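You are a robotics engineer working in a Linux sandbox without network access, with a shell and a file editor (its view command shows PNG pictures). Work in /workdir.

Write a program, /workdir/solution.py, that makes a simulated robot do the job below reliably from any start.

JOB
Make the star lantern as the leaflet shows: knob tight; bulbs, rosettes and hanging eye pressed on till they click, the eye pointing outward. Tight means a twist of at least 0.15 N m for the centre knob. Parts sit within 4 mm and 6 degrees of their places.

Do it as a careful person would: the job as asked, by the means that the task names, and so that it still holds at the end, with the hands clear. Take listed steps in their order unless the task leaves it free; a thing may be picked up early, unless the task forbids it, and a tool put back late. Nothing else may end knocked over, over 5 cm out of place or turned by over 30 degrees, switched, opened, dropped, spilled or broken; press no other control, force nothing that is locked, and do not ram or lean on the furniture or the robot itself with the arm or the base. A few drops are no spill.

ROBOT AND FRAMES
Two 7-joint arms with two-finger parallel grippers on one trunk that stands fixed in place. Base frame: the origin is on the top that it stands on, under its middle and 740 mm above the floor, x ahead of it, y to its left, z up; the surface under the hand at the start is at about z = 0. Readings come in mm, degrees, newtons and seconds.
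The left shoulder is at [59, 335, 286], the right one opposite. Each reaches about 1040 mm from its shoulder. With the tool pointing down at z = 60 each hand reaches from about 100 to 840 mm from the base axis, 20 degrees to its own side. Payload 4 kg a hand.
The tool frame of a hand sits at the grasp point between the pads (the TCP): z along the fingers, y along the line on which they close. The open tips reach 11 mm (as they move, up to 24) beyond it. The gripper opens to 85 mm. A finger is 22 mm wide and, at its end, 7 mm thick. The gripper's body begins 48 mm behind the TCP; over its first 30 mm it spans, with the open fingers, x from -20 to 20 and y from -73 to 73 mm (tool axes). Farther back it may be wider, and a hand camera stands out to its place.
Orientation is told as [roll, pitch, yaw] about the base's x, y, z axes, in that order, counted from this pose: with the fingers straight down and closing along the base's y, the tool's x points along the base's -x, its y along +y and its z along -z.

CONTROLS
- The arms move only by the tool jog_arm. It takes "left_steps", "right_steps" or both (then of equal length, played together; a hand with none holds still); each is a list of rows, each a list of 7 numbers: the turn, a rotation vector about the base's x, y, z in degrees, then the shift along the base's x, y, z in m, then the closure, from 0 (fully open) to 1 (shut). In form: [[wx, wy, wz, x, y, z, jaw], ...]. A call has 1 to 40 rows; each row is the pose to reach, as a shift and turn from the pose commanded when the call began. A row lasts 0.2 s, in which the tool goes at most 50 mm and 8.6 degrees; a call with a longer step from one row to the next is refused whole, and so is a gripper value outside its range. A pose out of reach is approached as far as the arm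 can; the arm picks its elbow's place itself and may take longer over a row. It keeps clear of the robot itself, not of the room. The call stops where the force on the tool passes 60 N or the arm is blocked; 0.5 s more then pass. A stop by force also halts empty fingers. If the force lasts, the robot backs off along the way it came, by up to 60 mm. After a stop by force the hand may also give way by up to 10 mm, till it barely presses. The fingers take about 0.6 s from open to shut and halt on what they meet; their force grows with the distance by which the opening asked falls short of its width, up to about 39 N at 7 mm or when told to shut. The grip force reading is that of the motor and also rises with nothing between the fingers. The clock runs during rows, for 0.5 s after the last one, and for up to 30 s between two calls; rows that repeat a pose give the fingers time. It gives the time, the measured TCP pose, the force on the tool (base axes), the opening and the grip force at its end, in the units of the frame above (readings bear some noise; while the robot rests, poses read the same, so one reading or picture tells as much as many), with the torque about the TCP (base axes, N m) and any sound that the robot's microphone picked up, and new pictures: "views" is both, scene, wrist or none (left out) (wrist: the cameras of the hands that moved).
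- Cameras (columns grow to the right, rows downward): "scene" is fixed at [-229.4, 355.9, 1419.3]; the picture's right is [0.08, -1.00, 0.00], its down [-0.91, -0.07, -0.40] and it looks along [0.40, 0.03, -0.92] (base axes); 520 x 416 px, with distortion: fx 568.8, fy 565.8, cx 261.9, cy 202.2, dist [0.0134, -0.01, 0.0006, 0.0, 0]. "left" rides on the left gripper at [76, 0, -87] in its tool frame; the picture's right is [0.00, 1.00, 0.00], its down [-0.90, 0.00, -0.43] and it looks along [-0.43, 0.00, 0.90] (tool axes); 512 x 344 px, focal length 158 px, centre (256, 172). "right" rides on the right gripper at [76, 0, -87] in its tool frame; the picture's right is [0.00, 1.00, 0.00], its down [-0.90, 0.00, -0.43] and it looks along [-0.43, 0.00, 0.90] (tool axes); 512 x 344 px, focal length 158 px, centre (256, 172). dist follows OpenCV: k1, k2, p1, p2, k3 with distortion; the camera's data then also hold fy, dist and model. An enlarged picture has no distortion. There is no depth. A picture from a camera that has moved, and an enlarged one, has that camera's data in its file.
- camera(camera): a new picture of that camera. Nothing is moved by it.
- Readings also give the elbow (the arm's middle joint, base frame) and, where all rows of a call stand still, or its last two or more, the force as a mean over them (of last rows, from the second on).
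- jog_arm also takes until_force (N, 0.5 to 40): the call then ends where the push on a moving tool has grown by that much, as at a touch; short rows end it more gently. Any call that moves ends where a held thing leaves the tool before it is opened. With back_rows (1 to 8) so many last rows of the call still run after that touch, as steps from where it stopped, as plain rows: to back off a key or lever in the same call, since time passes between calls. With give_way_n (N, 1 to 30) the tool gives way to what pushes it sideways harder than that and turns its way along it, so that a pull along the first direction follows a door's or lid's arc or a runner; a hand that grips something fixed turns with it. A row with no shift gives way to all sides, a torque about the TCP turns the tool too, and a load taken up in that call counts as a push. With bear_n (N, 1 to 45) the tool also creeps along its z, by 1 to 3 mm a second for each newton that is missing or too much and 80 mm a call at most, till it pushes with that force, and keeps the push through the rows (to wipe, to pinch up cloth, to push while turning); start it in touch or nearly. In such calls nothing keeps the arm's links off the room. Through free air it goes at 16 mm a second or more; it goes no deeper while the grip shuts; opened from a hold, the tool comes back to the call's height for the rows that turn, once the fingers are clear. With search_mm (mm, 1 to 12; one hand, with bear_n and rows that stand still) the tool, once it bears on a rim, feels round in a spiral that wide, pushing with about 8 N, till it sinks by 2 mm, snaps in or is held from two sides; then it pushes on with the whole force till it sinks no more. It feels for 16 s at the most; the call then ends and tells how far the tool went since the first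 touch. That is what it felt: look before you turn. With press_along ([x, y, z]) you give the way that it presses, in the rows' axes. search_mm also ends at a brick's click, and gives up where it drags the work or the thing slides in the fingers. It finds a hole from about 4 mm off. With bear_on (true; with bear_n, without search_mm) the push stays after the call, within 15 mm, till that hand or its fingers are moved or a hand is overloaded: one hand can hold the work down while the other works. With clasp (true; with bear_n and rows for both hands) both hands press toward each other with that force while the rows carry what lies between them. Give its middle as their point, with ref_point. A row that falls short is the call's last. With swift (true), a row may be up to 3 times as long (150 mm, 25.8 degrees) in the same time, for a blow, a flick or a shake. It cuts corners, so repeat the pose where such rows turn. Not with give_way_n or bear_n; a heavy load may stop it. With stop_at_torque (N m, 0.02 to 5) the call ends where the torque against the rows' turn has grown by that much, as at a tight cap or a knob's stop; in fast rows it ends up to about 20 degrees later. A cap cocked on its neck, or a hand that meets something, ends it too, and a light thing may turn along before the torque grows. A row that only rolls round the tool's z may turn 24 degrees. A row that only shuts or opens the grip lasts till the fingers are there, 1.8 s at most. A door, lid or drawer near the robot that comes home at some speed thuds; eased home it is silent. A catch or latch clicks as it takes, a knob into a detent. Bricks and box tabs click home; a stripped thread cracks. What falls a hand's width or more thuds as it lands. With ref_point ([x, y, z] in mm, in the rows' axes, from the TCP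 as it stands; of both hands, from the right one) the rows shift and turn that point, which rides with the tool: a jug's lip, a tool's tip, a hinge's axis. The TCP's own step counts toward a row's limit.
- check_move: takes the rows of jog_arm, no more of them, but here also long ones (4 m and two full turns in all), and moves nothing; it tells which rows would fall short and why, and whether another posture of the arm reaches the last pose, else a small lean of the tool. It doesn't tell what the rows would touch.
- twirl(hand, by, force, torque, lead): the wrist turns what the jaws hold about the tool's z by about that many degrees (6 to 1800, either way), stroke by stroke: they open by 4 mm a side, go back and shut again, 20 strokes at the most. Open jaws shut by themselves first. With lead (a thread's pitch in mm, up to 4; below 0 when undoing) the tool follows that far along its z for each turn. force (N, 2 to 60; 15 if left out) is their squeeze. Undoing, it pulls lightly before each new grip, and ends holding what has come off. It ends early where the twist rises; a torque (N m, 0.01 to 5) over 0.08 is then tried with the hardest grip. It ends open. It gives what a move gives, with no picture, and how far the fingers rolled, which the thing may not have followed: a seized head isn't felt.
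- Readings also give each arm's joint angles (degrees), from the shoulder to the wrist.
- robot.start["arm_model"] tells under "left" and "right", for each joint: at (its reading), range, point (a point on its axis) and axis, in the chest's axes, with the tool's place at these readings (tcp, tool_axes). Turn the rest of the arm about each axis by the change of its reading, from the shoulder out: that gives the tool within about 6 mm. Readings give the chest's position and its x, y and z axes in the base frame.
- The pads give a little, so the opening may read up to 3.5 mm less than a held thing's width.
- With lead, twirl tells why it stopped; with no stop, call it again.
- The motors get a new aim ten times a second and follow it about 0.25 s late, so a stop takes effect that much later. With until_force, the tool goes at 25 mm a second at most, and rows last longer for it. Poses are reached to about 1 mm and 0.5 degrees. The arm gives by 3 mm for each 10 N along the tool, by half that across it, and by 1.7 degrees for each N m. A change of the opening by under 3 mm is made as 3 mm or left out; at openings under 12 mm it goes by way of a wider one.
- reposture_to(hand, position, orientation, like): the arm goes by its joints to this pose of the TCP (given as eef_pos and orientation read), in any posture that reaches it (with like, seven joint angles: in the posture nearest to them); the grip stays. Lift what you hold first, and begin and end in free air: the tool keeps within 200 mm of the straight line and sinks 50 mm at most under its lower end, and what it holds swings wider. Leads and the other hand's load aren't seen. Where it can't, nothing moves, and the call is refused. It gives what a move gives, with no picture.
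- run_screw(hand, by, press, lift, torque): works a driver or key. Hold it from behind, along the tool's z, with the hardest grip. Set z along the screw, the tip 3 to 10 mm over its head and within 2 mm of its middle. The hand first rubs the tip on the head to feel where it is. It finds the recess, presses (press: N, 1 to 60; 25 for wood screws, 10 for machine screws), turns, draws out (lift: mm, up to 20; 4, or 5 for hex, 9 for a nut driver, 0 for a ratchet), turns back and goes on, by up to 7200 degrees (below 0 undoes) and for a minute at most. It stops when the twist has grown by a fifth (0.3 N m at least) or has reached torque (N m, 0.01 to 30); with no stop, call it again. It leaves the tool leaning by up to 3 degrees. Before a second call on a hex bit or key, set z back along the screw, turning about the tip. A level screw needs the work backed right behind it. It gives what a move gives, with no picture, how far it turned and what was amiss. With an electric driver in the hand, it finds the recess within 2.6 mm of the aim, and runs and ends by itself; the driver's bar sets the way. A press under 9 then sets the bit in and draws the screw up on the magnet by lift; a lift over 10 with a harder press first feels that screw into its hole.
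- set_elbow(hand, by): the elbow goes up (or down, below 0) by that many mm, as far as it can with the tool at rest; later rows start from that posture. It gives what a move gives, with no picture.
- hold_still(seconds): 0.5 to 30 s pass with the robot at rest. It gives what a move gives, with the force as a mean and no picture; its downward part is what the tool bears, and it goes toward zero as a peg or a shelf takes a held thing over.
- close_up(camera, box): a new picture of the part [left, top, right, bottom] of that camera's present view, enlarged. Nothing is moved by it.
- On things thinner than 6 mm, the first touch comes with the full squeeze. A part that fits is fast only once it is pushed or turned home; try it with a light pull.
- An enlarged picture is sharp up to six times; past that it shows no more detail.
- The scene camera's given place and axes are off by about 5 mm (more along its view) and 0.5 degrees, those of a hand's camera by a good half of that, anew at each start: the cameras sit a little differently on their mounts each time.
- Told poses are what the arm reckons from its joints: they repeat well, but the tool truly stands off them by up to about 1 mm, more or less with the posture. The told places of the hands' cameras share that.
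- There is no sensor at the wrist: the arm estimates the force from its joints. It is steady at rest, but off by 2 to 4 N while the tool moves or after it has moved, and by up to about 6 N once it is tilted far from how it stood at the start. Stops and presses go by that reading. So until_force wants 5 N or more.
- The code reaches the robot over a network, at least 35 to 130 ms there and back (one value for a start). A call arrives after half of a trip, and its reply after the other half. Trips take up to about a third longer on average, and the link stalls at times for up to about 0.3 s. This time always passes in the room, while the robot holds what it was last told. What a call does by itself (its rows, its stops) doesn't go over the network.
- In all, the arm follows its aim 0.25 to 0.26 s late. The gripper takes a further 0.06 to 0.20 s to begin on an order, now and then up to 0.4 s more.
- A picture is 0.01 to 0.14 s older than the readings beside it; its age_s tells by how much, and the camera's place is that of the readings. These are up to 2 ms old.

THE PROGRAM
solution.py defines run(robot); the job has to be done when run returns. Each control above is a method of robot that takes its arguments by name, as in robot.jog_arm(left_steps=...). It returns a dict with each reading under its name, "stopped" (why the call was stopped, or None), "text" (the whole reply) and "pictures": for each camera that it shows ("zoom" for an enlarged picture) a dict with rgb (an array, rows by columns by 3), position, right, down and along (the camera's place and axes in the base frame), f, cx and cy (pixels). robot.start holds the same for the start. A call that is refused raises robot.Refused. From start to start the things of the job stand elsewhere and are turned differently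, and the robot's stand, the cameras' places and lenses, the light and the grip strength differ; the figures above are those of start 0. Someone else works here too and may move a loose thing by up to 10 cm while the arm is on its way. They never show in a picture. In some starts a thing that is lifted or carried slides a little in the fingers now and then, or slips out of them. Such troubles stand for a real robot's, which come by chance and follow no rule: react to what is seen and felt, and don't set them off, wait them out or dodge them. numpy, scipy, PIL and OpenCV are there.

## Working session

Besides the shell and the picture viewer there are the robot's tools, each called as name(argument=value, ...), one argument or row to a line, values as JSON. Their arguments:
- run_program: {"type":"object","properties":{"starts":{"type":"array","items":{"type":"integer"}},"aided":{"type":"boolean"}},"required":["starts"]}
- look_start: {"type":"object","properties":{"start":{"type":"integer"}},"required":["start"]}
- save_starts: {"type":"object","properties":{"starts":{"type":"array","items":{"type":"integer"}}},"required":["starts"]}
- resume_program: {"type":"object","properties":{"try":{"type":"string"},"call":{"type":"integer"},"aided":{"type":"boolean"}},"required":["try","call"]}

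Start 0 reads:
time_s: 0.0
left_eef_pos: [489.1, 557.3, 234.9]
left_orientation: [0.0, 0.0, 0.0]
left_force: [0.0, 0.0, 0.0]
left_moment: [0.0, 0.0, 0.0]
left_gripper_width: 85.2
left_finger_force: 0.1
left_joint angles: [-7.2, 29.3, 33.0, 85.1, -16.4, 70.4, -137.6]
left_elbow: [266.0, 363.1, 651.1]
right_eef_pos: [372.6, 53.6, 246.7]
right_orientation: [0.0, 0.0, -0.1]
right_force: [0.0, 0.0, 0.0]
right_moment: [0.0, 0.0, 0.0]
right_gripper_width: 85.2
right_finger_force: 0.1
right_joint angles: [50.3, 28.0, -0.6, 80.8, 0.3, 71.2, 129.0]
right_elbow: [190.1, -181.9, 657.1]
chest position: [-0.1, -0.2, 285.9]
chest axes: [[1.0, 0.0, 0.0], [0.0, 1.0, 0.0], [0.0, 0.0, 1.0]]
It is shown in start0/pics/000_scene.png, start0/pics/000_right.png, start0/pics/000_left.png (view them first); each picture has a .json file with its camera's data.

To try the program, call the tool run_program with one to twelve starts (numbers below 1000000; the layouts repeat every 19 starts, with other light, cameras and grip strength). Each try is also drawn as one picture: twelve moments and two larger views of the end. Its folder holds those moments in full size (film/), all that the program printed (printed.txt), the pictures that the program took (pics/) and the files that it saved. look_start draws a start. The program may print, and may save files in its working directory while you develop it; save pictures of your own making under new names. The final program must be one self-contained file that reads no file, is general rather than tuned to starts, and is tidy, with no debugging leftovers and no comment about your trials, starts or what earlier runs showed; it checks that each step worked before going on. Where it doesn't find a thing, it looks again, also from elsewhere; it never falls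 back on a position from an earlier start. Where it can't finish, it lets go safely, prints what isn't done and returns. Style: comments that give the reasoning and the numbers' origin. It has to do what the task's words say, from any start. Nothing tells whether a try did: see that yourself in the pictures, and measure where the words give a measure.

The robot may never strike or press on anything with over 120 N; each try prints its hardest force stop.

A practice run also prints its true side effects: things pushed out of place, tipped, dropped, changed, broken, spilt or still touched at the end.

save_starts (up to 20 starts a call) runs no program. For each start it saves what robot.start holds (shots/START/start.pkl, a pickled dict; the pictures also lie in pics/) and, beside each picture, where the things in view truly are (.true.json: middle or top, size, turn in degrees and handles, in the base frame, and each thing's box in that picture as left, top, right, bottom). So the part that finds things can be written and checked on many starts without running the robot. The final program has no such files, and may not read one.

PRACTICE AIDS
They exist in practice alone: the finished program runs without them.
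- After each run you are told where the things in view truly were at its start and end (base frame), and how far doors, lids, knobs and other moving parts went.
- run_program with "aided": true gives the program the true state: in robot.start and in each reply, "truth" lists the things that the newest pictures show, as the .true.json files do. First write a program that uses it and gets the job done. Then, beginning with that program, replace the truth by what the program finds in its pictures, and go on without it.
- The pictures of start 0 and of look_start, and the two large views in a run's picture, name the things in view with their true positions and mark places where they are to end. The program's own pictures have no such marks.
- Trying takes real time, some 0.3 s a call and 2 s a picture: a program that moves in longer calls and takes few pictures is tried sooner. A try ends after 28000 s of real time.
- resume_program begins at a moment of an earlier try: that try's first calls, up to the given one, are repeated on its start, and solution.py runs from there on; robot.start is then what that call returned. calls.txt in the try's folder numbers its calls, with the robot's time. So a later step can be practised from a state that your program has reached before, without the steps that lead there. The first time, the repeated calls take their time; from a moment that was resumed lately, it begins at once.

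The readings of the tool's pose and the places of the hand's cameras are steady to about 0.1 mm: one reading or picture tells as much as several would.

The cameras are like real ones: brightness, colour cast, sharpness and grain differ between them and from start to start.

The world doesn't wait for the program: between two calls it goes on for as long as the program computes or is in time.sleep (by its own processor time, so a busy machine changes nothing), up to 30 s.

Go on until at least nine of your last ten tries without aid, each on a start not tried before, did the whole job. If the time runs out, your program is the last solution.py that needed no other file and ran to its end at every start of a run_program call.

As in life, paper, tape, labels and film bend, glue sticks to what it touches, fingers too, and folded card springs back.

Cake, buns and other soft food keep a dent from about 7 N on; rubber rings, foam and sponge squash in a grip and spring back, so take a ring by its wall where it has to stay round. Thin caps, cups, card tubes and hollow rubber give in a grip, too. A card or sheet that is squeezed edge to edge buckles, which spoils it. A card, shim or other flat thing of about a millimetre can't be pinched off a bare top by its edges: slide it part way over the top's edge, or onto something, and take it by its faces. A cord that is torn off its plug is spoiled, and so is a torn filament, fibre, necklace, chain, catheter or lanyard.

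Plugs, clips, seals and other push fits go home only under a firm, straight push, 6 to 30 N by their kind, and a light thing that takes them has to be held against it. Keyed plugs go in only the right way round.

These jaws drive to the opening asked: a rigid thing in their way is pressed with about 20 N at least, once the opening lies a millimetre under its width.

```bash
cd /workdir; ls -laR . | head -50; nproc; free -g; python3 -c "import cv2, numpy, scipy; print(cv2.__version__, numpy.__version__, scipy.__version__)"
```

```text
.:
total 16
drwxr-xr-x  4 agent agent 4096 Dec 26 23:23 .
drwxr-xr-x 22 root  root  4096 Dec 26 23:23 ..
drwxr-xr-x  2 agent agent 4096 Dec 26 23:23 pics
drwxr-xr-x  3 agent agent 4096 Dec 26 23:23 start0

./pics:
total 8
drwxr-xr-x 2 agent agent 4096 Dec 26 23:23 .
drwxr-xr-x 4 agent agent 4096 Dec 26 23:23 ..

./start0:
total 12
drwxr-xr-x 3 agent agent 4096 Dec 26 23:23 .
drwxr-xr-x 4 agent agent 4096 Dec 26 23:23 ..
drwxr-xr-x 2 agent agent 4096 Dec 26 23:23 pics

./start0/pics:
total 896
drwxr-xr-x 2 agent agent   4096 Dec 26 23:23 .
drwxr-xr-x 3 agent agent   4096 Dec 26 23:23 ..
-rw-r--r-- 1 agent agent    191 Jan  1  1970 000_left.json
-rw-r--r-- 1 agent agent 290105 Jan  1  1970 000_left.png
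-rw-r--r-- 1 agent agent    192 Jan  1  1970 000_right.json
-rw-r--r-- 1 agent agent 282679 Jan  1  1970 000_right.png
-rw-r--r-- 1 agent agent    268 Jan  1  1970 000_scene.json
-rw-r--r-- 1 agent agent 317231 Jan  1  1970 000_scene.png
2
               total        used        free      shared  buff/cache   available
Mem:               3           0           3           0           0           3
Swap:              0           0           0
4.12.0 2.3.5 1.16.1
```

View /workdir/start0/pics/000_scene.png

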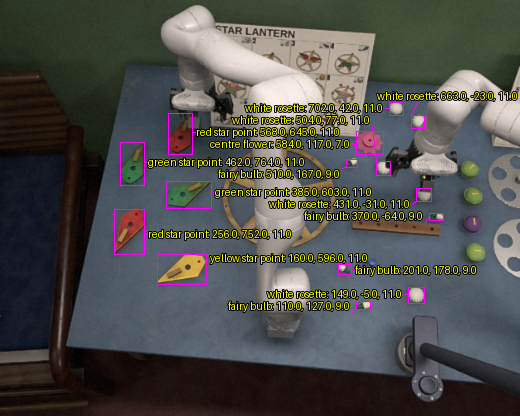

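View /workdir/start0/pics/000_right.png

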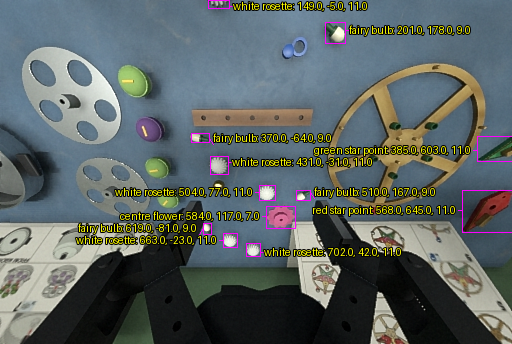

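View /workdir/start0/pics/000_left.png

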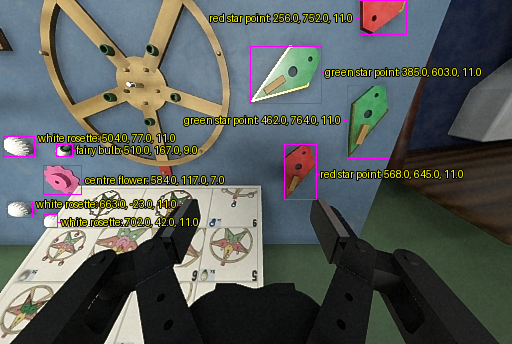

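save_starts(
  starts=[0,1,2,3,4,5,6,7,8,9,10,11,12,13,14,15,16,17,18],
)

```text
shots/0: start.pkl, pics/000_scene.true.json, pics/000_right.true.json, pics/000_left.true.json
shots/1: start.pkl, pics/000_scene.true.json, pics/000_right.true.json, pics/000_left.true.json
shots/2: start.pkl, pics/000_scene.true.json, pics/000_right.true.json, pics/000_left.true.json
shots/3: start.pkl, pics/000_scene.true.json, pics/000_right.true.json, pics/000_left.true.json
shots/4: start.pkl, pics/000_scene.true.json, pics/000_right.true.json, pics/000_left.true.json
shots/5: start.pkl, pics/000_scene.true.json, pics/000_right.true.json, pics/000_left.true.json
shots/6: start.pkl, pics/000_scene.true.json, pics/000_right.true.json, pics/000_left.true.json
shots/7: start.pkl, pics/000_scene.true.json, pics/000_right.true.json, pics/000_left.true.json
shots/8: start.pkl, pics/000_scene.true.json, pics/000_right.true.json, pics/000_left.true.json
shots/9: start.pkl, pics/000_scene.true.json, pics/000_right.true.json, pics/000_left.true.json
shots/10: start.pkl, pics/000_scene.true.json, pics/000_right.true.json, pics/000_left.true.json
shots/11: start.pkl, pics/000_scene.true.json, pics/000_right.true.json, pics/000_left.true.json
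shots/12: start.pkl, pics/000_scene.true.json, pics/000_right.true.json, pics/000_left.true.json
shots/13: start.pkl, pics/000_scene.true.json, pics/000_right.true.json, pics/000_left.true.json
shots/14: start.pkl, pics/000_scene.true.json, pics/000_right.true.json, pics/000_left.true.json
shots/15: start.pkl, pics/000_scene.true.json, pics/000_right.true.json, pics/000_left.true.json
shots/16: start.pkl, pics/000_scene.true.json, pics/000_right.true.json, pics/000_left.true.json
shots/17: start.pkl, pics/000_scene.true.json, pics/000_right.true.json, pics/000_left.true.json
shots/18: start.pkl, pics/000_scene.true.json, pics/000_right.true.json, pics/000_left.true.json
```

```bash
cd /workdir; cat start0/pics/*.json; ls -R shots | head -40
```

```text
{"position": [412.9, 556.9, 321.5], "right": [0.0005, 1.0, 0.0006], "down": [0.9026, -0.0007, 0.4305], "along": [0.4305, 0.0004, -0.9026], "f": 158.0, "cx": 256.0, "cy": 172.0, "age_s": 0.03}{"position": [295.8, 52.9, 333.7], "right": [0.002, 1.0, -0.0001], "down": [0.9023, -0.0018, 0.4312], "along": [0.4312, -0.0009, -0.9023], "f": 158.0, "cx": 256.0, "cy": 172.0, "age_s": 0.032}{"position": [-229.4, 355.9, 1419.3], "right": [0.0756, -0.9971, 0.0], "down": [-0.913, -0.0692, -0.402], "along": [0.4009, 0.0304, -0.9156], "f": 568.8, "cx": 261.9, "cy": 202.2, "fy": 565.8, "dist": [0.0134, -0.01, 0.0006, 0.0, 0], "model": "radial", "age_s": 0.099}shots:
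0
1
10
11
12
13
14
15
16
17
18
2
3
4
5
6
7
8
9

shots/0:
pics
start.pkl

shots/0/pics:
000_left.json
000_left.png
000_left.true.json
000_right.json
000_right.png
000_right.true.json
000_scene.json
000_scene.png
000_scene.true.json

shots/1:
pics
start.pkl
```

```bash
cd /workdir; cat shots/0/pics/000_scene.true.json; echo; python3 -c "
import pickle
s=pickle.load(open('shots/0/start.pkl','rb'))
for k,v in s.items():
    if k=='pictures':
        for c,p in v.items(): print(c,{a:(b.shape if a=='rgb' else b) for a,b in p.items()})
    else: print(k,v)
"
```

```text
{"time_s": 0.0, "things": [{"name": "yellow star point", "centre": [160.0, 596.0, 11.0], "size": [134.0, 69.0, 21.0], "yaw": 123.0, "tilt": 0, "foot_top_z": [0.0, 21.0], "box": [157, 254, 206, 284]}, {"name": "red star point", "centre": [568.0, 645.0, 11.0], "size": [134.0, 69.0, 21.0], "yaw": -14.0, "tilt": 0, "foot_top_z": [0.0, 21.0], "box": [168, 113, 192, 154]}, {"name": "green star point", "centre": [462.0, 764.0, 11.0], "size": [134.0, 69.0, 21.0], "yaw": -10.0, "tilt": 0, "foot_top_z": [0.0, 21.0], "box": [120, 142, 144, 185]}, {"name": "green star point", "centre": [385.0, 603.0, 11.0], "size": [134.0, 69.0, 21.0], "yaw": -57.0, "tilt": 0, "foot_top_z": [0.0, 21.0], "box": [166, 181, 211, 208]}, {"name": "red star point", "centre": [256.0, 752.0, 11.0], "size": [134.0, 69.0, 21.0], "yaw": 161.0, "tilt": 0, "foot_top_z": [0.0, 21.0], "box": [114, 209, 144, 254]}, {"name": "centre flower", "centre": [584.0, 117.0, 7.0], "size": [70.0, 74.0, 13.0], "yaw": -88.0, "tilt": 0, "foot_top_z": [0.0, 13.0], "box": [356, 131, 383, 154]}, {"name": "fairy bulb", "centre": [110.0, 127.0, 9.0], "size": [17.0, 17.0, 36.0], "yaw": 109.0, "tilt": 90, "foot_top_z": [0.0, 17.0], "box": [356, 301, 370, 309]}, {"name": "fairy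 bulb", "centre": [370.0, -64.0, 9.0], "size": [17.0, 17.0, 36.0], "yaw": 78.0, "tilt": 90, "foot_top_z": [0.0, 17.0], "box": [429, 213, 443, 220]}, {"name": "fairy bulb", "centre": [510.0, 167.0, 9.0], "size": [17.0, 17.0, 36.0], "yaw": 125.0, "tilt": 90, "foot_top_z": [0.0, 17.0], "box": [346, 159, 357, 167]}, {"name": "fairy bulb", "centre": [201.0, 178.0, 9.0], "size": [17.0, 17.0, 36.0], "yaw": -122.0, "tilt": 90, "foot_top_z": [0.0, 17.0], "box": [338, 264, 351, 274]}, {"name": "fairy bulb", "centre": [619.0, -81.0, 9.0], "size": [17.0, 17.0, 36.0], "yaw": 15.0, "tilt": 90, "foot_top_z": [0.0, 17.0]}, {"name": "white rosette", "centre": [663.0, -23.0, 11.0], "size": [36.0, 36.0, 22.0], "yaw": 117.0, "tilt": 0, "foot_top_z": [0.0, 22.0], "box": [411, 115, 424, 128]}, {"name": "white rosette", "centre": [702.0, 42.0, 11.0], "size": [36.0, 36.0, 22.0], "yaw": -178.0, "tilt": 0, "foot_top_z": [0.0, 22.0], "box": [389, 102, 403, 115]}, {"name": "white rosette", "centre": [149.0, -5.0, 11.0], "size": [36.0, 36.0, 22.0], "yaw": 4.0, "tilt": 0, "foot_top_z": [0.0, 22.0], "box": [408, 287, 424, 303]}, {"name": "white rosette", "centre": [431.0, -31.0, 11.0], "size": [36.0, 36.0, 22.0], "yaw": 28.0, "tilt": 0, "foot_top_z": [0.0, 22.0], "box": [416, 188, 431, 201]}, {"name": "white rosette", "centre": [504.0, 77.0, 11.0], "size": [36.0, 36.0, 22.0], "yaw": -70.0, "tilt": 0, "foot_top_z": [0.0, 22.0], "box": [376, 161, 390, 175]}]}
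stopped None
text time_s: 0.0
left_eef_pos: [489.1, 557.3, 234.9]
left_orientation: [0.0, 0.0, 0.0]
left_force: [0.0, 0.0, 0.0]
left_moment: [0.0, 0.0, 0.0]
left_gripper_width: 85.2
left_finger_force: 0.1
left_joint angles: [-7.2, 29.3, 33.0, 85.1, -16.4, 70.4, -137.6]
left_elbow: [266.0, 363.1, 651.1]
right_eef_pos: [372.6, 53.6, 246.7]
right_orientation: [0.0, 0.0, -0.1]
right_force: [0.0, 0.0, 0.0]
right_moment: [0.0, 0.0, 0.0]
right_gripper_width: 85.2
right_finger_force: 0.1
right_joint angles: [50.3, 28.0, -0.6, 80.8, 0.3, 71.2, 129.0]
right_elbow: [190.1, -181.9, 657.1]
chest position: [-0.1, -0.2, 285.9]
chest axes: [[1.0, 0.0, 0.0], [0.0, 1.0, 0.0], [0.0, 0.0, 1.0]]
time_s 0.0
left_eef_pos [489.1, 557.3, 234.9]
left_orientation [0.0, 0.0, 0.0]
left_force [0.0, 0.0, 0.0]
left_moment [0.0, 0.0, 0.0]
left_gripper_width 85.2
left_finger_force 0.1
left_joint angles [-7.2, 29.3, 33.0, 85.1, -16.4, 70.4, -137.6]
left_elbow [266.0, 363.1, 651.1]
right_eef_pos [372.6, 53.6, 246.7]
right_orientation [0.0, 0.0, -0.1]
right_force [0.0, 0.0, 0.0]
right_moment [0.0, 0.0, 0.0]
right_gripper_width 85.2
right_finger_force 0.1
right_joint angles [50.3, 28.0, -0.6, 80.8, 0.3, 71.2, 129.0]
right_elbow [190.1, -181.9, 657.1]
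chest position [-0.1, -0.2, 285.9]
chest axes [[1.0, 0.0, 0.0], [0.0, 1.0, 0.0], [0.0, 0.0, 1.0]]
scene {'position': array([-229.4,  355.9, 1419.3]), 'right': array([ 0.0756, -0.9971,  0.    ]), 'down': array([-0.913 , -0.0692, -0.402 ]), 'along': array([ 0.4009,  0.0304, -0.9156]), 'f': 568.8, 'cx': 261.9, 'cy': 202.2, 'fy': 565.8, 'dist': array([ 0.0134, -0.01  ,  0.0006,  0.    ,  0.    ]), 'model': 'radial', 'age_s': 0.099, 'rgb': (416, 520, 3)}
right {'position': array([295.8,  52.9, 333.7]), 'right': array([ 2.e-03,  1.e+00, -1.e-04]), 'down': array([ 0.9023, -0.0018,  0.4312]), 'along': array([ 4.312e-01, -9.000e-04, -9.023e-01]), 'f': 158.0, 'cx': 256.0, 'cy': 172.0, 'age_s': 0.032, 'rgb': (344, 512, 3)}
left {'position': array([412.9, 556.9, 321.5]), 'right': array([5.e-04, 1.e+00, 6.e-04]), 'down': array([ 9.026e-01, -7.000e-04,  4.305e-01]), 'along': array([ 4.305e-01,  4.000e-04, -9.026e-01]), 'f': 158.0, 'cx': 256.0, 'cy': 172.0, 'age_s': 0.03, 'rgb': (344, 512, 3)}
arm_model {'left': {'at': [-7.23, 29.26, 33.01, 85.14, -16.39, 70.44, -137.6], 'range': [[-175.0, 175.0], [-126.0, 126.0], [-175.0, 175.0], [2.0, 145.0], [-175.0, 175.0], [-117.0, 117.0], [-175.0, 175.0]], 'point': [[60.0, 330.0, -128.3], [59.3, 335.3, 0.0], [160.5, 354.6, 183.6], [266.2, 362.6, 365.4], [415.0, 490.1, 294.0], [488.8, 557.3, 258.6], [488.9, 557.3, 91.1]], 'axis': [[0.0, 0.0, -1.0], [-0.1259, 0.992, 0.0], [0.4849, 0.0615, 0.8724], [-0.577, 0.7721, 0.2663], [0.696, 0.6354, -0.3345], [-0.6742, 0.7386, 0.0003], [0.0001, 0.0005, -1.0]], 'slides': [False, False, False, False, False, False, False], 'tcp': [489.0, 557.3, -50.9], 'tool_axes': [[-1.0, 0.0002, -0.0001], [0.0002, 1.0, 0.0005], [0.0001, 0.0005, -1.0]]}, 'right': {'at': [50.33, 27.96, -0.56, 80.84, 0.31, 71.18, 128.99], 'range':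 [[-175.0, 175.0], [-126.0, 126.0], [-175.0, 175.0], [2.0, 145.0], [-175.0, 175.0], [-117.0, 117.0], [-175.0, 175.0]], 'point': [[60.0, -330.0, -128.3], [64.1, -333.4, 0.0], [132.0, -261.6, 185.9], [190.1, -181.6, 371.7], [309.5, -24.5, 304.6], [372.6, 53.5, 270.4], [372.6, 53.6, 103.0]], 'axis': [[0.0, 0.0, 1.0], [-0.7697, 0.6384, 0.0], [-0.2994, -0.3609, -0.8832], [-0.7751, 0.6318, 0.0046], [-0.597, -0.7347, 0.3222], [-0.7762, 0.6304, -0.0006], [-0.0007, 0.0001, 1.0]], 'slides': [False, False, False, False, False, False, False], 'tcp': [372.7, 53.6, -39.1], 'tool_axes': [[-1.0, 0.0017, -0.0007], [0.0017, 1.0, -0.0001], [0.0007, -0.0001, -1.0]]}}
```

```bash
cd /workdir; mkdir -p v; python3 -c "
import cv2, numpy as np
ims=[cv2.imread(f'shots/{i}/pics/000_scene.png') for i in range(19)]
print([i.shape for i in ims])
ims=[cv2.resize(i,(520,416)) for i in ims]
for n,k in enumerate([0,6,12]):
    a=ims[k:k+6]
    cv2.imwrite(f'v/m{n}.png',np.vstack([np.hstack(a[:3]),np.hstack(a[3:])]))
"
```

```text
[(416, 520, 3), (416, 520, 3), (416, 520, 3), (416, 520, 3), (416, 520, 3), (416, 520, 3), (416, 520, 3), (416, 520, 3), (416, 520, 3), (416, 520, 3), (416, 520, 3), (416, 520, 3), (416, 520, 3), (416, 520, 3), (416, 520, 3), (416, 520, 3), (416, 520, 3), (416, 520, 3), (416, 520, 3)]
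```

View /workdir/v/m0.png

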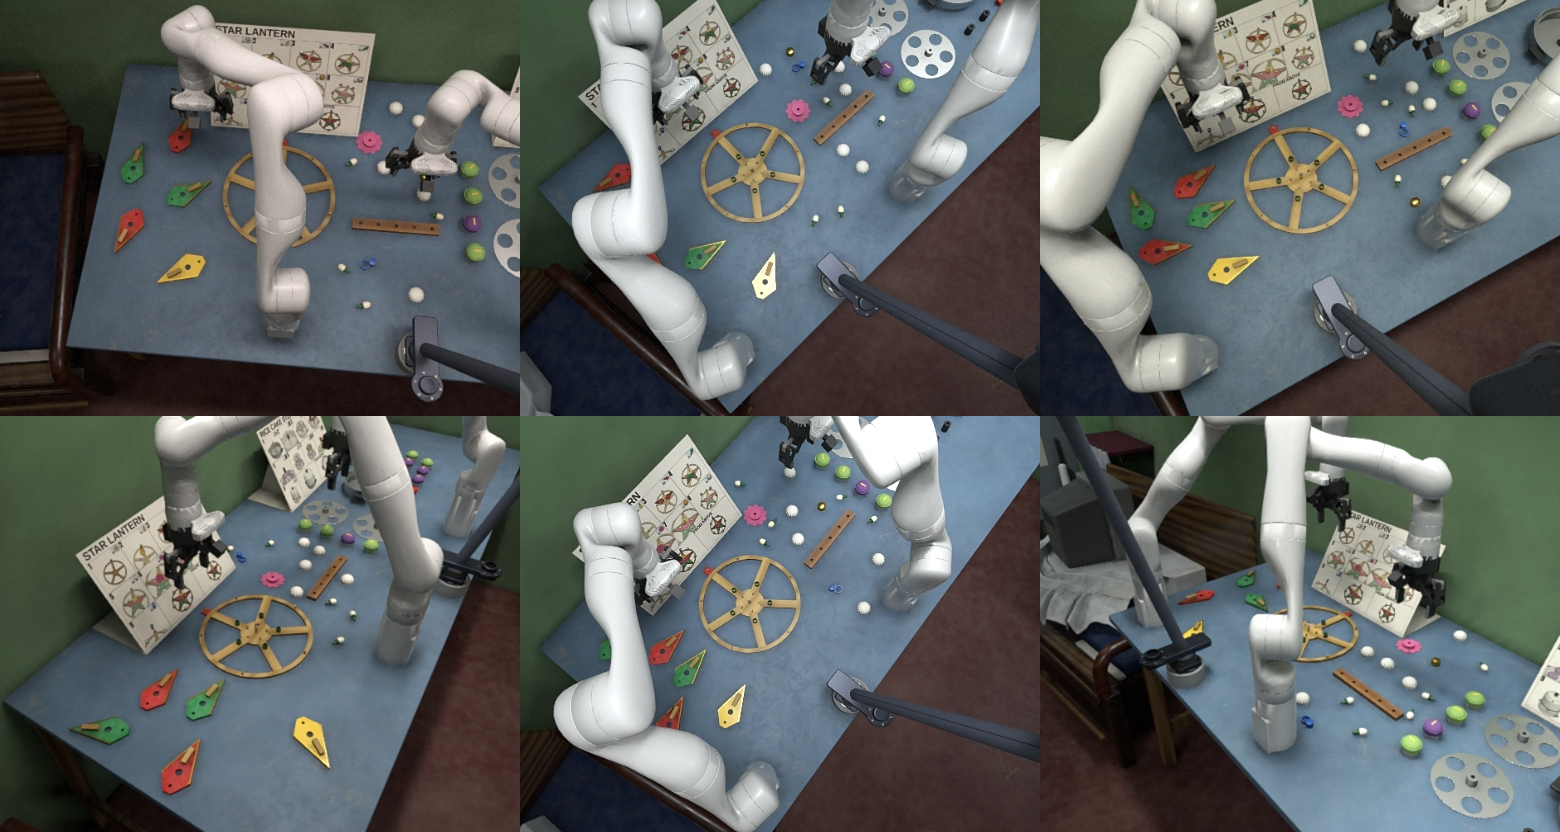

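View /workdir/v/m1.png

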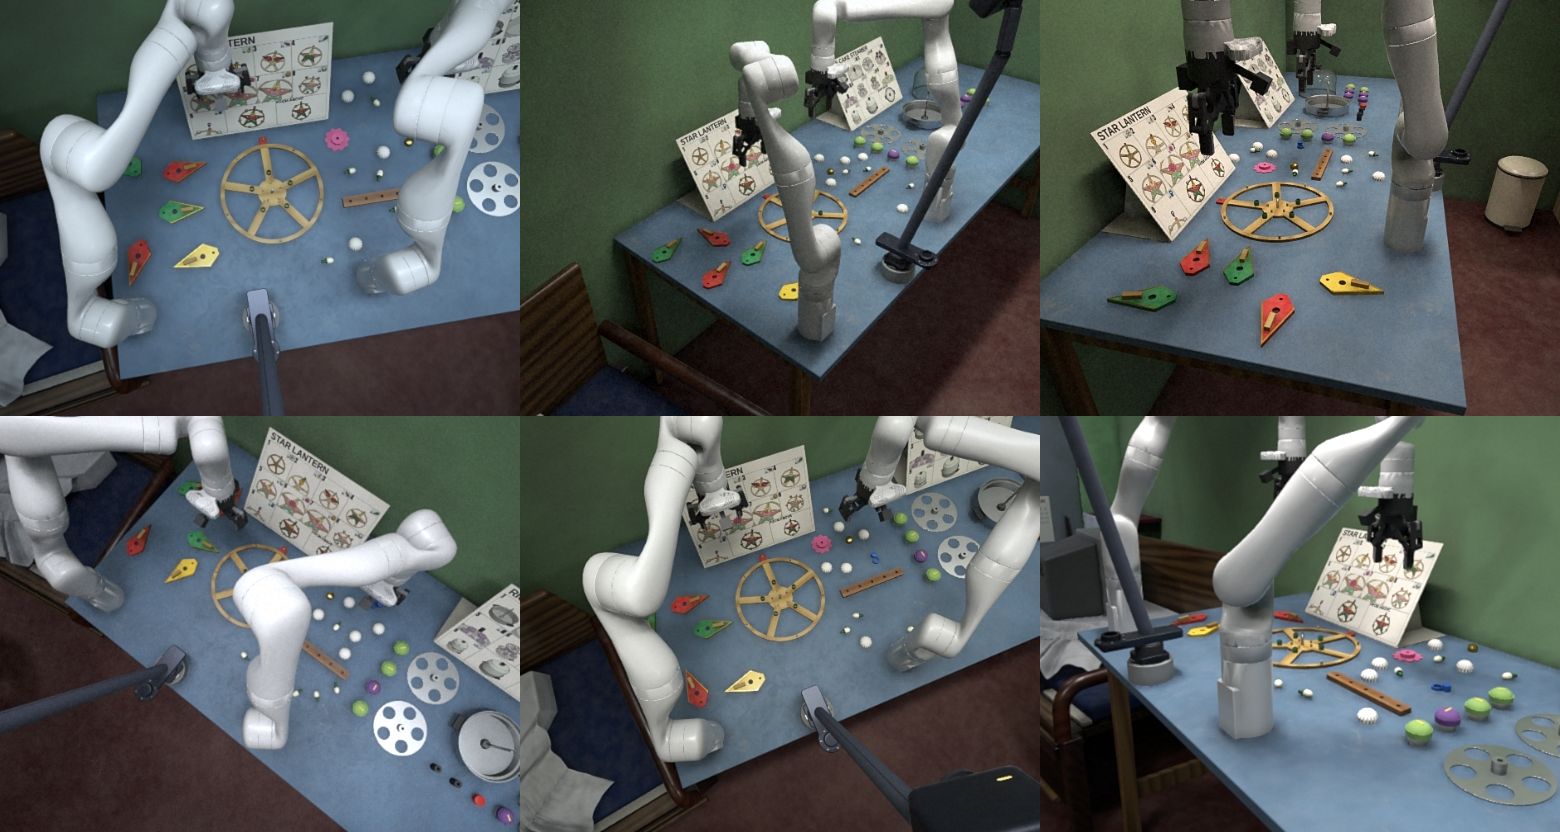

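View /workdir/v/m2.png

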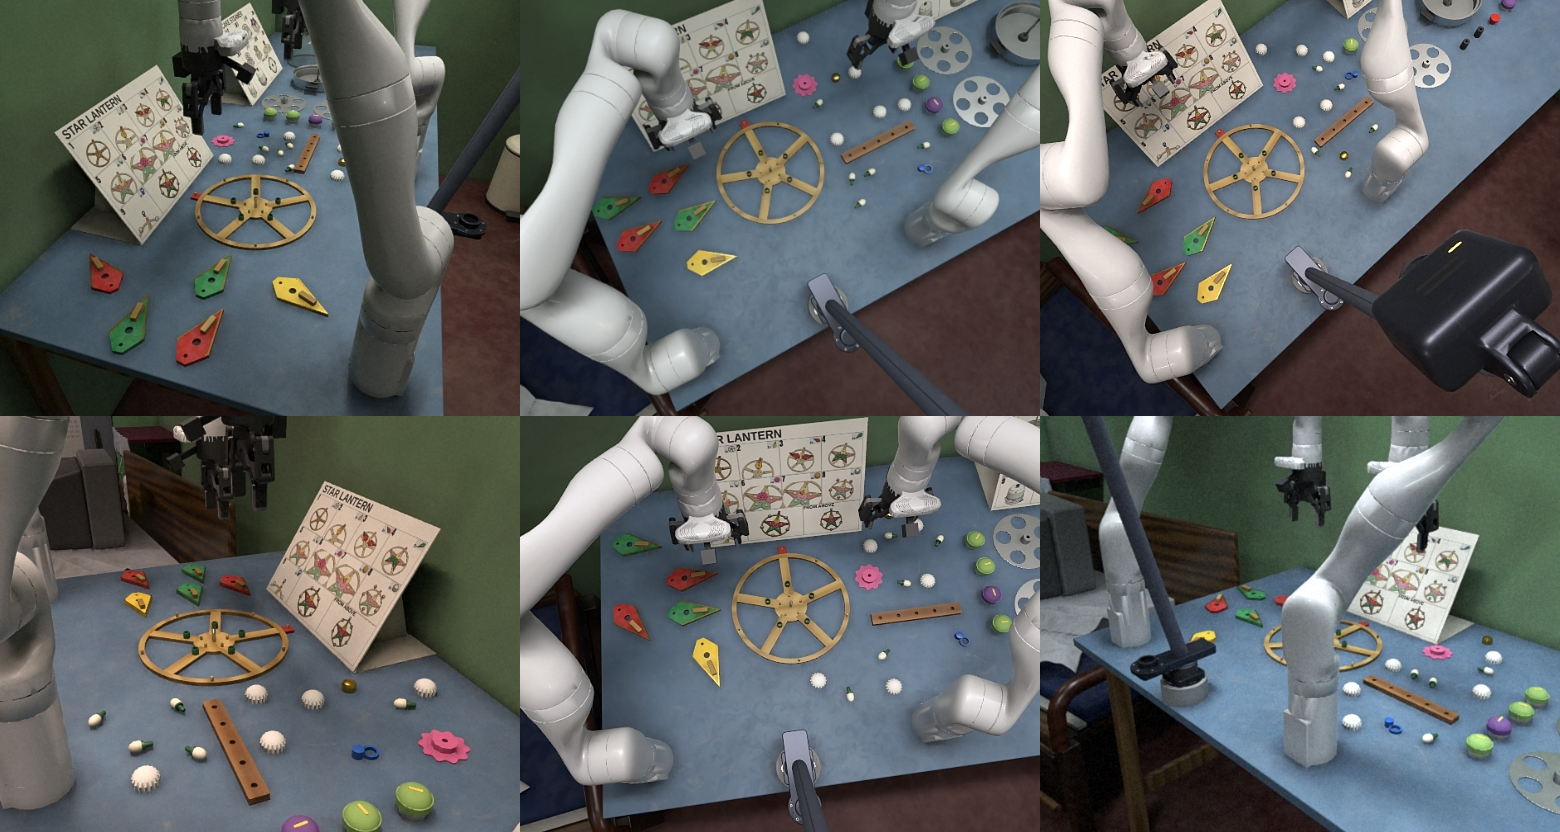

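```bash
cd /workdir; python3 -c "
import pickle, json, numpy as np
np.set_printoptions(precision=2,suppress=True)
for i in range(19):
    s=pickle.load(open(f'shots/{i}/start.pkl','rb'))
    print('==',i,'L',s['left_eef_pos'],s['left_orientation'],'R',s['right_eef_pos'],s['right_orientation'],'chest',s['chest position'], 'cam',s['scene']['position'],s['scene']['f'], s['left']['f'], s['left']['rgb'].shape, [k for k in s['left']])
    T={}
    for c in ['scene','left','right']:
        for t in json.load(open(f'shots/{i}/pics/000_{c}.true.json'))['things']:
            T[(t['name'],tuple(t['centre']))]=t
    print('  ', '; '.join(f\"{t['name'].replace('star point','')} {int(t['centre'][0])},{int(t['centre'][1])},{int(t['centre'][2])}@{int(t['yaw'])}\" for t in T.values()))
"
```

```text
Traceback (most recent call last):
  File "<string>", line 6, in <module>
    print('==',i,'L',s['left_eef_pos'],s['left_orientation'],'R',s['right_eef_pos'],s['right_orientation'],'chest',s['chest position'], 'cam',s['scene']['position'],s['scene']['f'], s['left']['f'], s['left']['rgb'].shape, [k for k in s['left']])
                                                                                                                                              ~^^^^^^^^^
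KeyError: 'scene'
```

look_start(
  start=15,
)

```text
time_s: 0.0
left_eef_pos: [450.0, 94.7, 247.5]
left_orientation: [0.0, 0.0, 0.0]
left_force: [0.0, 0.0, 0.0]
left_moment: [0.0, 0.0, 0.0]
left_gripper_width: 85.3
left_finger_force: 0.1
left_joint angles: [11.2, 25.9, -29.6, 88.1, 13.3, 69.4, 137.0]
left_elbow: [239.0, 300.9, 665.9]
right_eef_pos: [414.3, -201.1, 342.3]
right_orientation: [0.1, 0.0, 0.1]
right_force: [0.0, 0.0, 0.0]
right_moment: [0.0, 0.0, 0.0]
right_gripper_width: 85.3
right_finger_force: 0.1
right_joint angles: [-30.7, 21.9, -71.9, 88.5, 20.8, 84.6, 138.2]
right_elbow: [184.8, -416.0, 678.0]
chest position: [-0.1, 0.1, 285.8]
chest axes: [[1.0, 0.0, 0.0], [0.0, 1.0, 0.0], [0.0, 0.0, 1.0]]
pictures: runs/002_start15/pics/000_scene.png, runs/002_start15/pics/000_right.png, runs/002_start15/pics/000_left.png
```

```bash
cd /workdir; cat > dump.py <<'E'
import pickle, json, numpy as np, sys
np.set_printoptions(precision=2,suppress=True)
for i in range(19):
    s=pickle.load(open(f'shots/{i}/start.pkl','rb'))
    P=s['pictures']
    print('==',i,'L',s['left_eef_pos'],'R',s['right_eef_pos'], 'cam',P['scene']['position'],P['scene']['f'], P['left']['f'],P['right']['f'], P['left']['rgb'].shape, 'dist' in P['left'])
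    T={}
    for c in ['scene','left','right']:
        for t in json.load(open(f'shots/{i}/pics/000_{c}.true.json'))['things']:
            T[(t['name'],tuple(t['centre']))]=t
    print('  ', '; '.join(f"{t['name'].replace('star point','').replace('fairy ','').replace('white ','')} {int(t['centre'][0])},{int(t['centre'][1])},{int(t['centre'][2])}@{int(t['yaw'])}" for t in T.values()))
E
python3 dump.py; python3 -c "
import pickle
s=pickle.load(open('shots/0/start.pkl','rb'))
print(s.keys()); print(s['pictures'].keys())"
```

```text
== 0 L [489.1, 557.3, 234.9] R [372.6, 53.6, 246.7] cam [-229.4  355.9 1419.3] 568.8 158.0 158.0 (344, 512, 3) False
   yellow  160,596,11@123; red  568,645,11@-14; green  462,764,11@-10; green  385,603,11@-57; red  256,752,11@161; centre flower 584,117,7@-88; bulb 110,127,9@109; bulb 370,-64,9@78; bulb 510,167,9@125; bulb 201,178,9@-122; bulb 619,-81,9@15; rosette 663,-23,11@117; rosette 702,42,11@-178; rosette 149,-5,11@4; rosette 431,-31,11@28; rosette 504,77,11@-70
== 1 L [543.1, 18.5, 301.2] R [355.5, -291.4, 338.9] cam [  83.8  117.9 1169.1] 409.8 158.0 158.0 (344, 512, 3) False
   yellow  146,133,11@-61; red  660,274,11@82; green  536,346,11@-78; green  310,217,11@-102; red  374,350,11@-171; centre flower 442,-271,7@83; bulb 164,-69,9@117; bulb 475,-375,9@91; bulb 245,-426,9@110; bulb 131,-141,9@141; bulb 399,-354,9@177; rosette 183,-281,11@83; rosette 459,-460,11@-10; rosette 259,-278,11@-92; rosette 609,-291,11@78; rosette 390,-420,11@-13
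== 2 L [457.1, 47.4, 268.5] R [408.5, -359.1, 296.3] cam [ -16.5  101.1 1068.7] 424.9 158.0 158.0 (344, 512, 3) False
   yellow  212,167,11@-95; red  470,161,11@-76; green  470,322,11@0; green  370,158,11@-90; red  330,302,11@-108; centre flower 477,-316,7@-101; bulb 381,-461,9@162; bulb 435,-412,9@-115; bulb 218,-314,9@144; bulb 531,-412,9@52; bulb 179,-510,9@-118; rosette 377,-516,11@-41; rosette 392,-307,11@152; rosette 154,-430,11@136; rosette 447,-500,11@138; rosette 638,-440,11@39
== 3 L [503.6, 559.0, 235.7] R [373.2, 47.9, 275.0] cam [ -46.3 1180.9  893.6] 454.2 158.0 158.0 (344, 512, 3) False
   yellow  115,677,11@145; red  495,733,11@-88; green  539,893,11@29; green  382,699,11@-93; red  326,862,11@-84; centre flower 471,239,7@-112; bulb 192,377,9@61; bulb 196,267,9@126; bulb 668,184,9@66; bulb 273,248,9@55; bulb 568,90,9@75; rosette 273,128,11@35; rosette 379,258,11@2; rosette 474,24,11@107; rosette 410,39,11@-71; rosette 414,130,11@40
== 4 L [535.5, 93.5, 242.0] R [487.5, -389.9, 263.3] cam [ 118.9  154.9 1173.1] 405.0 158.0 158.0 (344, 512, 3) False
   yellow  239,222,11@-79; red  500,211,11@-95; green  626,291,11@-93; green  405,214,11@-90; red  353,355,11@-77; centre flower 565,-275,7@-90; bulb 481,-218,9@-173; bulb 503,-286,9@-94; bulb 386,-492,9@-131; bulb 263,-486,9@75; bulb 672,-329,9@-150; rosette 407,-292,11@121; rosette 117,-237,11@-80; rosette 172,-390,11@166; rosette 481,-357,11@133; rosette 571,-461,11@40
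== 5 L [542.6, 36.8, 299.3] R [436.9, -386.9, 244.9] cam [ -416.4 -1010.8   853.8] 493.9 158.0 158.0 (344, 512, 3) False
   yellow  123,178,11@42; red  523,219,11@-92; green  447,371,11@31; green  372,199,11@-95; red  225,362,11@179; centre flower 581,-281,7@-84; bulb 267,-350,9@163; bulb 216,-446,9@147; bulb 660,-481,9@57; bulb 356,-481,8@-66; bulb 439,-468,9@-75; rosette 461,-305,11@-80; rosette 457,-232,11@-128; rosette 446,-399,11@-116; rosette 737,-348,11@170; rosette 184,-271,11@-124
== 6 L [543.8, 9.4, 279.8] R [514.4, -483.1, 264.9] cam [  58.  -12. 1195.] 413.0 158.0 158.0 (344, 512, 3) False
   yellow  187,157,11@101; red  458,152,11@-82; green  519,327,11@31; green  333,178,11@-92; red  203,325,11@159; centre flower 478,-313,7@-60; bulb 371,-329,9@97; bulb 343,-413,9@157; bulb 121,-211,9@89; bulb 580,-453,9@31; bulb 234,-435,9@91; rosette 155,-300,11@-140; rosette 612,-374,11@-20; rosette 664,-452,11@-98; rosette 414,-441,11@-139; centre knob 433,-525,10@151
== 7 L [435.1, 148.9, 311.6] R [429.4, -166.0, 343.8] cam [-557.9 1181.3 1185.9] 568.8 158.0 158.0 (344, 512, 3) False
   yellow  181,244,11@-107; red  547,241,11@6; green  607,375,11@-82; green  386,206,11@-80; red  406,352,11@-80; centre flower 551,-245,7@-94; bulb 197,-417,9@77; bulb 694,-279,9@-110; bulb 174,-37,9@-14; bulb 432,-353,9@-103; bulb 380,-413,9@74; rosette 149,-282,11@179; rosette 571,-363,11@-32; rosette 444,-479,11@-124; rosette 434,-253,11@137; rosette 482,-412,11@20
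== 8 L [404.7, 571.4, 328.3] R [375.9, 14.5, 282.2] cam [ 115.4 1197.9  602.8] 418.6 158.0 158.0 (344, 512, 3) False
   yellow  158,523,11@176; red  510,504,11@-83; green  560,662,11@17; green  405,509,11@-85; red  291,652,11@89; centre flower 509,17,7@104; bulb 247,78,9@-141; bulb 401,43,9@96; bulb 173,-171,9@164; bulb 582,-95,9@-179; bulb 243,-13,9@-156; rosette 142,0,11@-155; rosette 258,-101,11@-79; rosette 515,-79,11@160; rosette 630,-15,11@-180; rosette 585,-135,11@-23
== 9 L [449.0, 99.0, 252.7] R [516.3, -344.6, 261.9] cam [ 141.1 -268.  1133. ] 337.5 158.0 158.0 (344, 512, 3) False
   yellow  275,198,11@165; red  598,228,11@-2; green  562,360,11@-42; green  407,200,11@-85; red  283,392,11@7; centre flower 696,-350,7@-70; bulb 450,-347,9@-2; bulb 191,-371,9@-23; bulb 218,-428,9@-135; bulb 279,-462,9@47; bulb 180,-165,9@-101; rosette 443,-274,11@-158; rosette 526,-463,11@-124; rosette 541,-332,11@173; rosette 388,-420,11@-7; rosette 457,-415,11@118
== 10 L [540.0, 63.1, 338.5] R [447.6, -308.1, 289.8] cam [  -0.9  101.6 1139.2] 352.7 158.0 158.0 (344, 512, 3) False
   yellow  166,175,11@89; red  497,248,11@-91; green  477,400,11@-177; green  383,204,11@-97; red  217,326,11@7; centre flower 533,-256,7@92; bulb 615,-418,9@121; bulb 129,-405,9@-91; bulb 649,-332,9@-110; bulb 205,-195,9@88; bulb 237,-258,9@-111; rosette 412,-296,11@-103; rosette 440,-233,11@83; rosette 146,-242,11@-69; rosette 508,-410,11@2; rosette 571,-341,11@95
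== 11 L [451.8, 86.0, 336.0] R [464.0, -281.9, 261.4] cam [ -386.6 -1107.6   470.6] 532.3 158.0 158.0 (344, 512, 3) False
   yellow  257,231,11@14; red  519,199,11@-86; green  466,361,11@-84; green  393,197,11@-92; red  250,351,11@-165; centre flower 568,-250,7@-91; bulb 205,-212,9@55; bulb 648,-484,9@-21; bulb 462,-324,9@-120; bulb 605,-320,9@-1; bulb 220,-290,9@105; rosette 254,-443,11@-93; rosette 678,-245,11@-36; rosette 614,-388,11@109; rosette 392,-300,11@175; rosette 462,-260,11@-93
== 12 L [452.7, 82.0, 300.6] R [371.9, -270.3, 337.6] cam [120.4 800.5 674.6] 434.6 158.0 158.0 (344, 512, 3) False
   yellow  218,212,11@155; red  635,271,11@-35; green  501,366,11@-84; green  401,206,11@-98; red  367,352,11@-102; centre flower 606,-348,7@97; bulb 410,-324,9@-58; bulb 396,-375,9@-41; bulb 465,-331,9@-24; bulb 592,-454,9@29; bulb 359,-245,9@65; rosette 223,-249,11@-70; rosette 409,-431,11@169; rosette 230,-408,11@156; rosette 555,-236,11@-30; rosette 459,-261,11@76
== 13 L [446.3, 112.2, 306.6] R [432.6, -329.9, 305.4] cam [  52.3  110.3 1093. ] 402.6 158.0 158.0 (344, 512, 3) False
   yellow  242,213,11@-107; red  510,217,11@-79; green  504,378,11@-98; green  379,199,11@-82; red  398,356,11@-84; centre flower 592,-258,7@-74; bulb 194,-215,9@100; bulb 267,-232,9@148; bulb 260,-284,9@93; bulb 516,-260,9@107; bulb 258,-463,9@80; rosette 409,-408,11@63; rosette 557,-410,11@-35; rosette 736,-329,11@31; rosette 392,-254,11@-164; rosette 395,-484,11@-154
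== 14 L [543.2, 0.2, 308.7] R [519.6, -524.0, 283.7] cam [ -48.5   85.9 1116.9] 390.3 158.0 158.0 (344, 512, 3) False
   yellow  161,205,11@-81; red  480,185,11@99; green  451,342,11@-140; green  295,154,11@-78; red  264,300,11@-93; centre flower 510,-359,7@-80; bulb 377,-475,9@74; bulb 263,-268,9@-179; bulb 201,-453,9@93; bulb 147,-296,9@-69; bulb 477,-469,9@32; rosette 373,-296,11@-11; rosette 359,-400,11@104; rosette 562,-478,11@-131; rosette 484,-528,11@123; rosette 653,-381,11@83
== 15 L [450.0, 94.7, 247.5] R [414.3, -201.1, 342.3] cam [ 145.7 -937.   524.3] 517.8 158.0 158.0 (344, 512, 3) False
   yellow  284,196,11@-89; red  536,226,11@-80; green  460,344,11@-90; green  414,212,11@-91; red  304,354,11@-74; centre flower 630,-466,7@-105; bulb 147,-219,9@46; bulb 276,-231,9@-71; bulb 633,-362,9@-29; bulb 201,-310,9@-1; bulb 274,-353,9@129; rosette 196,-379,11@-48; rosette 494,-295,11@125; rosette 389,-372,11@-28; rosette 696,-334,11@166; rosette 410,-246,11@-139
== 16 L [445.4, 113.5, 295.9] R [474.5, -265.4, 246.4] cam [ -18.9   27.2 1124.9] 460.0 158.0 158.0 (344, 512, 3) False
   yellow  274,180,11@-164; red  512,206,11@-88; green  628,347,11@-102; green  413,207,11@-93; red  404,366,11@-141; centre flower 450,-257,7@-122; bulb 149,-149,9@4; bulb 235,-252,9@-58; bulb 560,-339,9@-99; bulb 527,-464,9@141; bulb 418,-343,9@71; rosette 537,-277,11@-10; rosette 416,-406,11@49; rosette 153,-258,11@152; rosette 193,-79,11@-158; rosette 583,-414,11@-77
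== 17 L [452.5, 78.8, 297.6] R [359.5, -286.4, 336.5] cam [-569.3 -928.   661.3] 568.8 158.0 158.0 (344, 512, 3) False
   yellow  164,185,11@-157; red  520,207,11@-90; green  486,365,11@89; green  363,208,11@-102; red  364,364,11@42; centre flower 565,-275,7@-90; bulb 417,-358,9@-152; bulb 556,-412,9@99; bulb 240,-470,9@-14; bulb 419,-307,9@-153; bulb 199,-170,9@-49; rosette 628,-393,11@-130; rosette 267,-249,11@81; rosette 420,-246,11@32; rosette 462,-454,11@110; rosette 171,-331,11@115
== 18 L [494.1, 573.6, 284.4] R [451.9, 88.1, 291.2] cam [ 118.8  287.4 1195.4] 380.2 158.0 158.0 (344, 512, 3) False
   yellow  148,597,11@157; red  616,619,11@95; green  476,630,11@-124; green  398,482,11@162; red  316,650,11@-90; centre flower 642,-157,7@162; bulb 176,54,9@-169; bulb 452,-42,9@-145; bulb 641,56,9@21; bulb 474,-146,9@172; bulb 402,33,9@11; rosette 574,-47,11@52; rosette 264,-113,11@-91; rosette 216,-12,11@89; rosette 468,52,11@-165; rosette 584,23,11@-170
dict_keys(['stopped', 'text', 'time_s', 'left_eef_pos', 'left_orientation', 'left_force', 'left_moment', 'left_gripper_width', 'left_finger_force', 'left_joint angles', 'left_elbow', 'right_eef_pos', 'right_orientation', 'right_force', 'right_moment', 'right_gripper_width', 'right_finger_force', 'right_joint angles', 'right_elbow', 'chest position', 'chest axes', 'pictures', 'arm_model'])
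dict_keys(['scene', 'right', 'left'])
```

View /workdir/runs/002_start15/pics/000_scene.png

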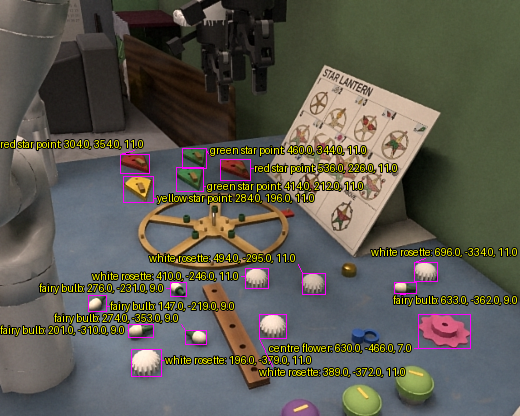

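```bash
cd /workdir; cat > lib0.py <<'E'
import numpy as np, cv2, pickle, math
from scipy.spatial.transform import Rotation as Rot
R0=np.diag([-1.,1.,-1.])
def rpy(r,p,y): return Rot.from_euler('xyz',[r,p,y],degrees=True).as_matrix()@R0
class Arm:
    def __init__(s,robot,hand):
        s.robot=robot; s.hand=hand; s.read(robot.start); s.p=s.mp.copy(); s.R=s.mR.copy(); s.jaw=0.0
    def read(s,r):
        s.last=r; h=s.hand
        s.mp=np.array(r[h+'_eef_pos'],float); s.mR=rpy(*r[h+'_orientation']); s.F=np.array(r[h+'_force']); s.w=r[h+'_gripper_width']
    def rows(s,p,R,jaw,step=45,turn=8,hold=0):
        rv=Rot.from_matrix(R@s.R.T).as_rotvec(degrees=True); d=np.array(p,float)-s.p
        n=max(1,math.ceil(np.linalg.norm(d)/step),math.ceil(np.linalg.norm(rv)/turn))
        rows=[[*(rv*k/n),*(d*k/n/1000),jaw] for k in range(1,n+1)]
        return [[float(x) for x in r] for r in rows+[rows[-1]]*hold]
    def go(s,p=None,R=None,jaw=None,step=45,turn=8,hold=0,**kw):
        p=s.p if p is None else np.array(p,float); R=s.R if R is None else R; jaw=s.jaw if jaw is None else jaw
        r=s.robot.jog_arm(**{s.hand+'_steps':s.rows(p,R,jaw,step,turn,hold)},**kw)
        s.read(r); s.jaw=jaw
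        if r['stopped'] or kw.get('bear_n'): s.p=s.mp.copy(); s.R=s.mR.copy()
        else: s.p=p.copy(); s.R=R.copy()
        return r
def save(name,pic):
    cv2.imwrite(name+'.png',pic['rgb'][:,:,::-1]); pickle.dump(pic,open(name+'.pkl','wb'))
def show(r,tag=''):
    print('---',tag); print(r['text'])
E
cat > ex1.py <<'E'
def run(robot):
    L=Arm(robot,'left'); Rr=Arm(robot,'right')
    r=robot.close_up(camera='scene',box=[265,60,445,260]); save('z_scene',r['pictures']['zoom']); show(r)
    print({k:(v.shape if k=='rgb' else v) for k,v in r['pictures']['zoom'].items()})
    r=Rr.go([414,-350,300]); show(r)
    r=L.go([430,-20,330],rpy(0,-35,0),views='both'); show(r); save('a',r['pictures']['left'])
    for i,b in enumerate([[130,60,386,232],[130,130,386,302]]):
        r=robot.close_up(camera='left',box=b); save(f'z{i}',r['pictures']['zoom'])
        print({k:(v.shape if k=='rgb' else v) for k,v in r['pictures']['zoom'].items()})
    r=L.go([480,-20,220],rpy(0,-60,180*0),views='both'); show(r); save('b',r['pictures']['left'])
    r=L.go([440,-20,160],rpy(0,0,0),views='both'); show(r); save('c',r['pictures']['left'])
E
cat lib0.py ex1.py > solution.py
```

```text
(no output)
```

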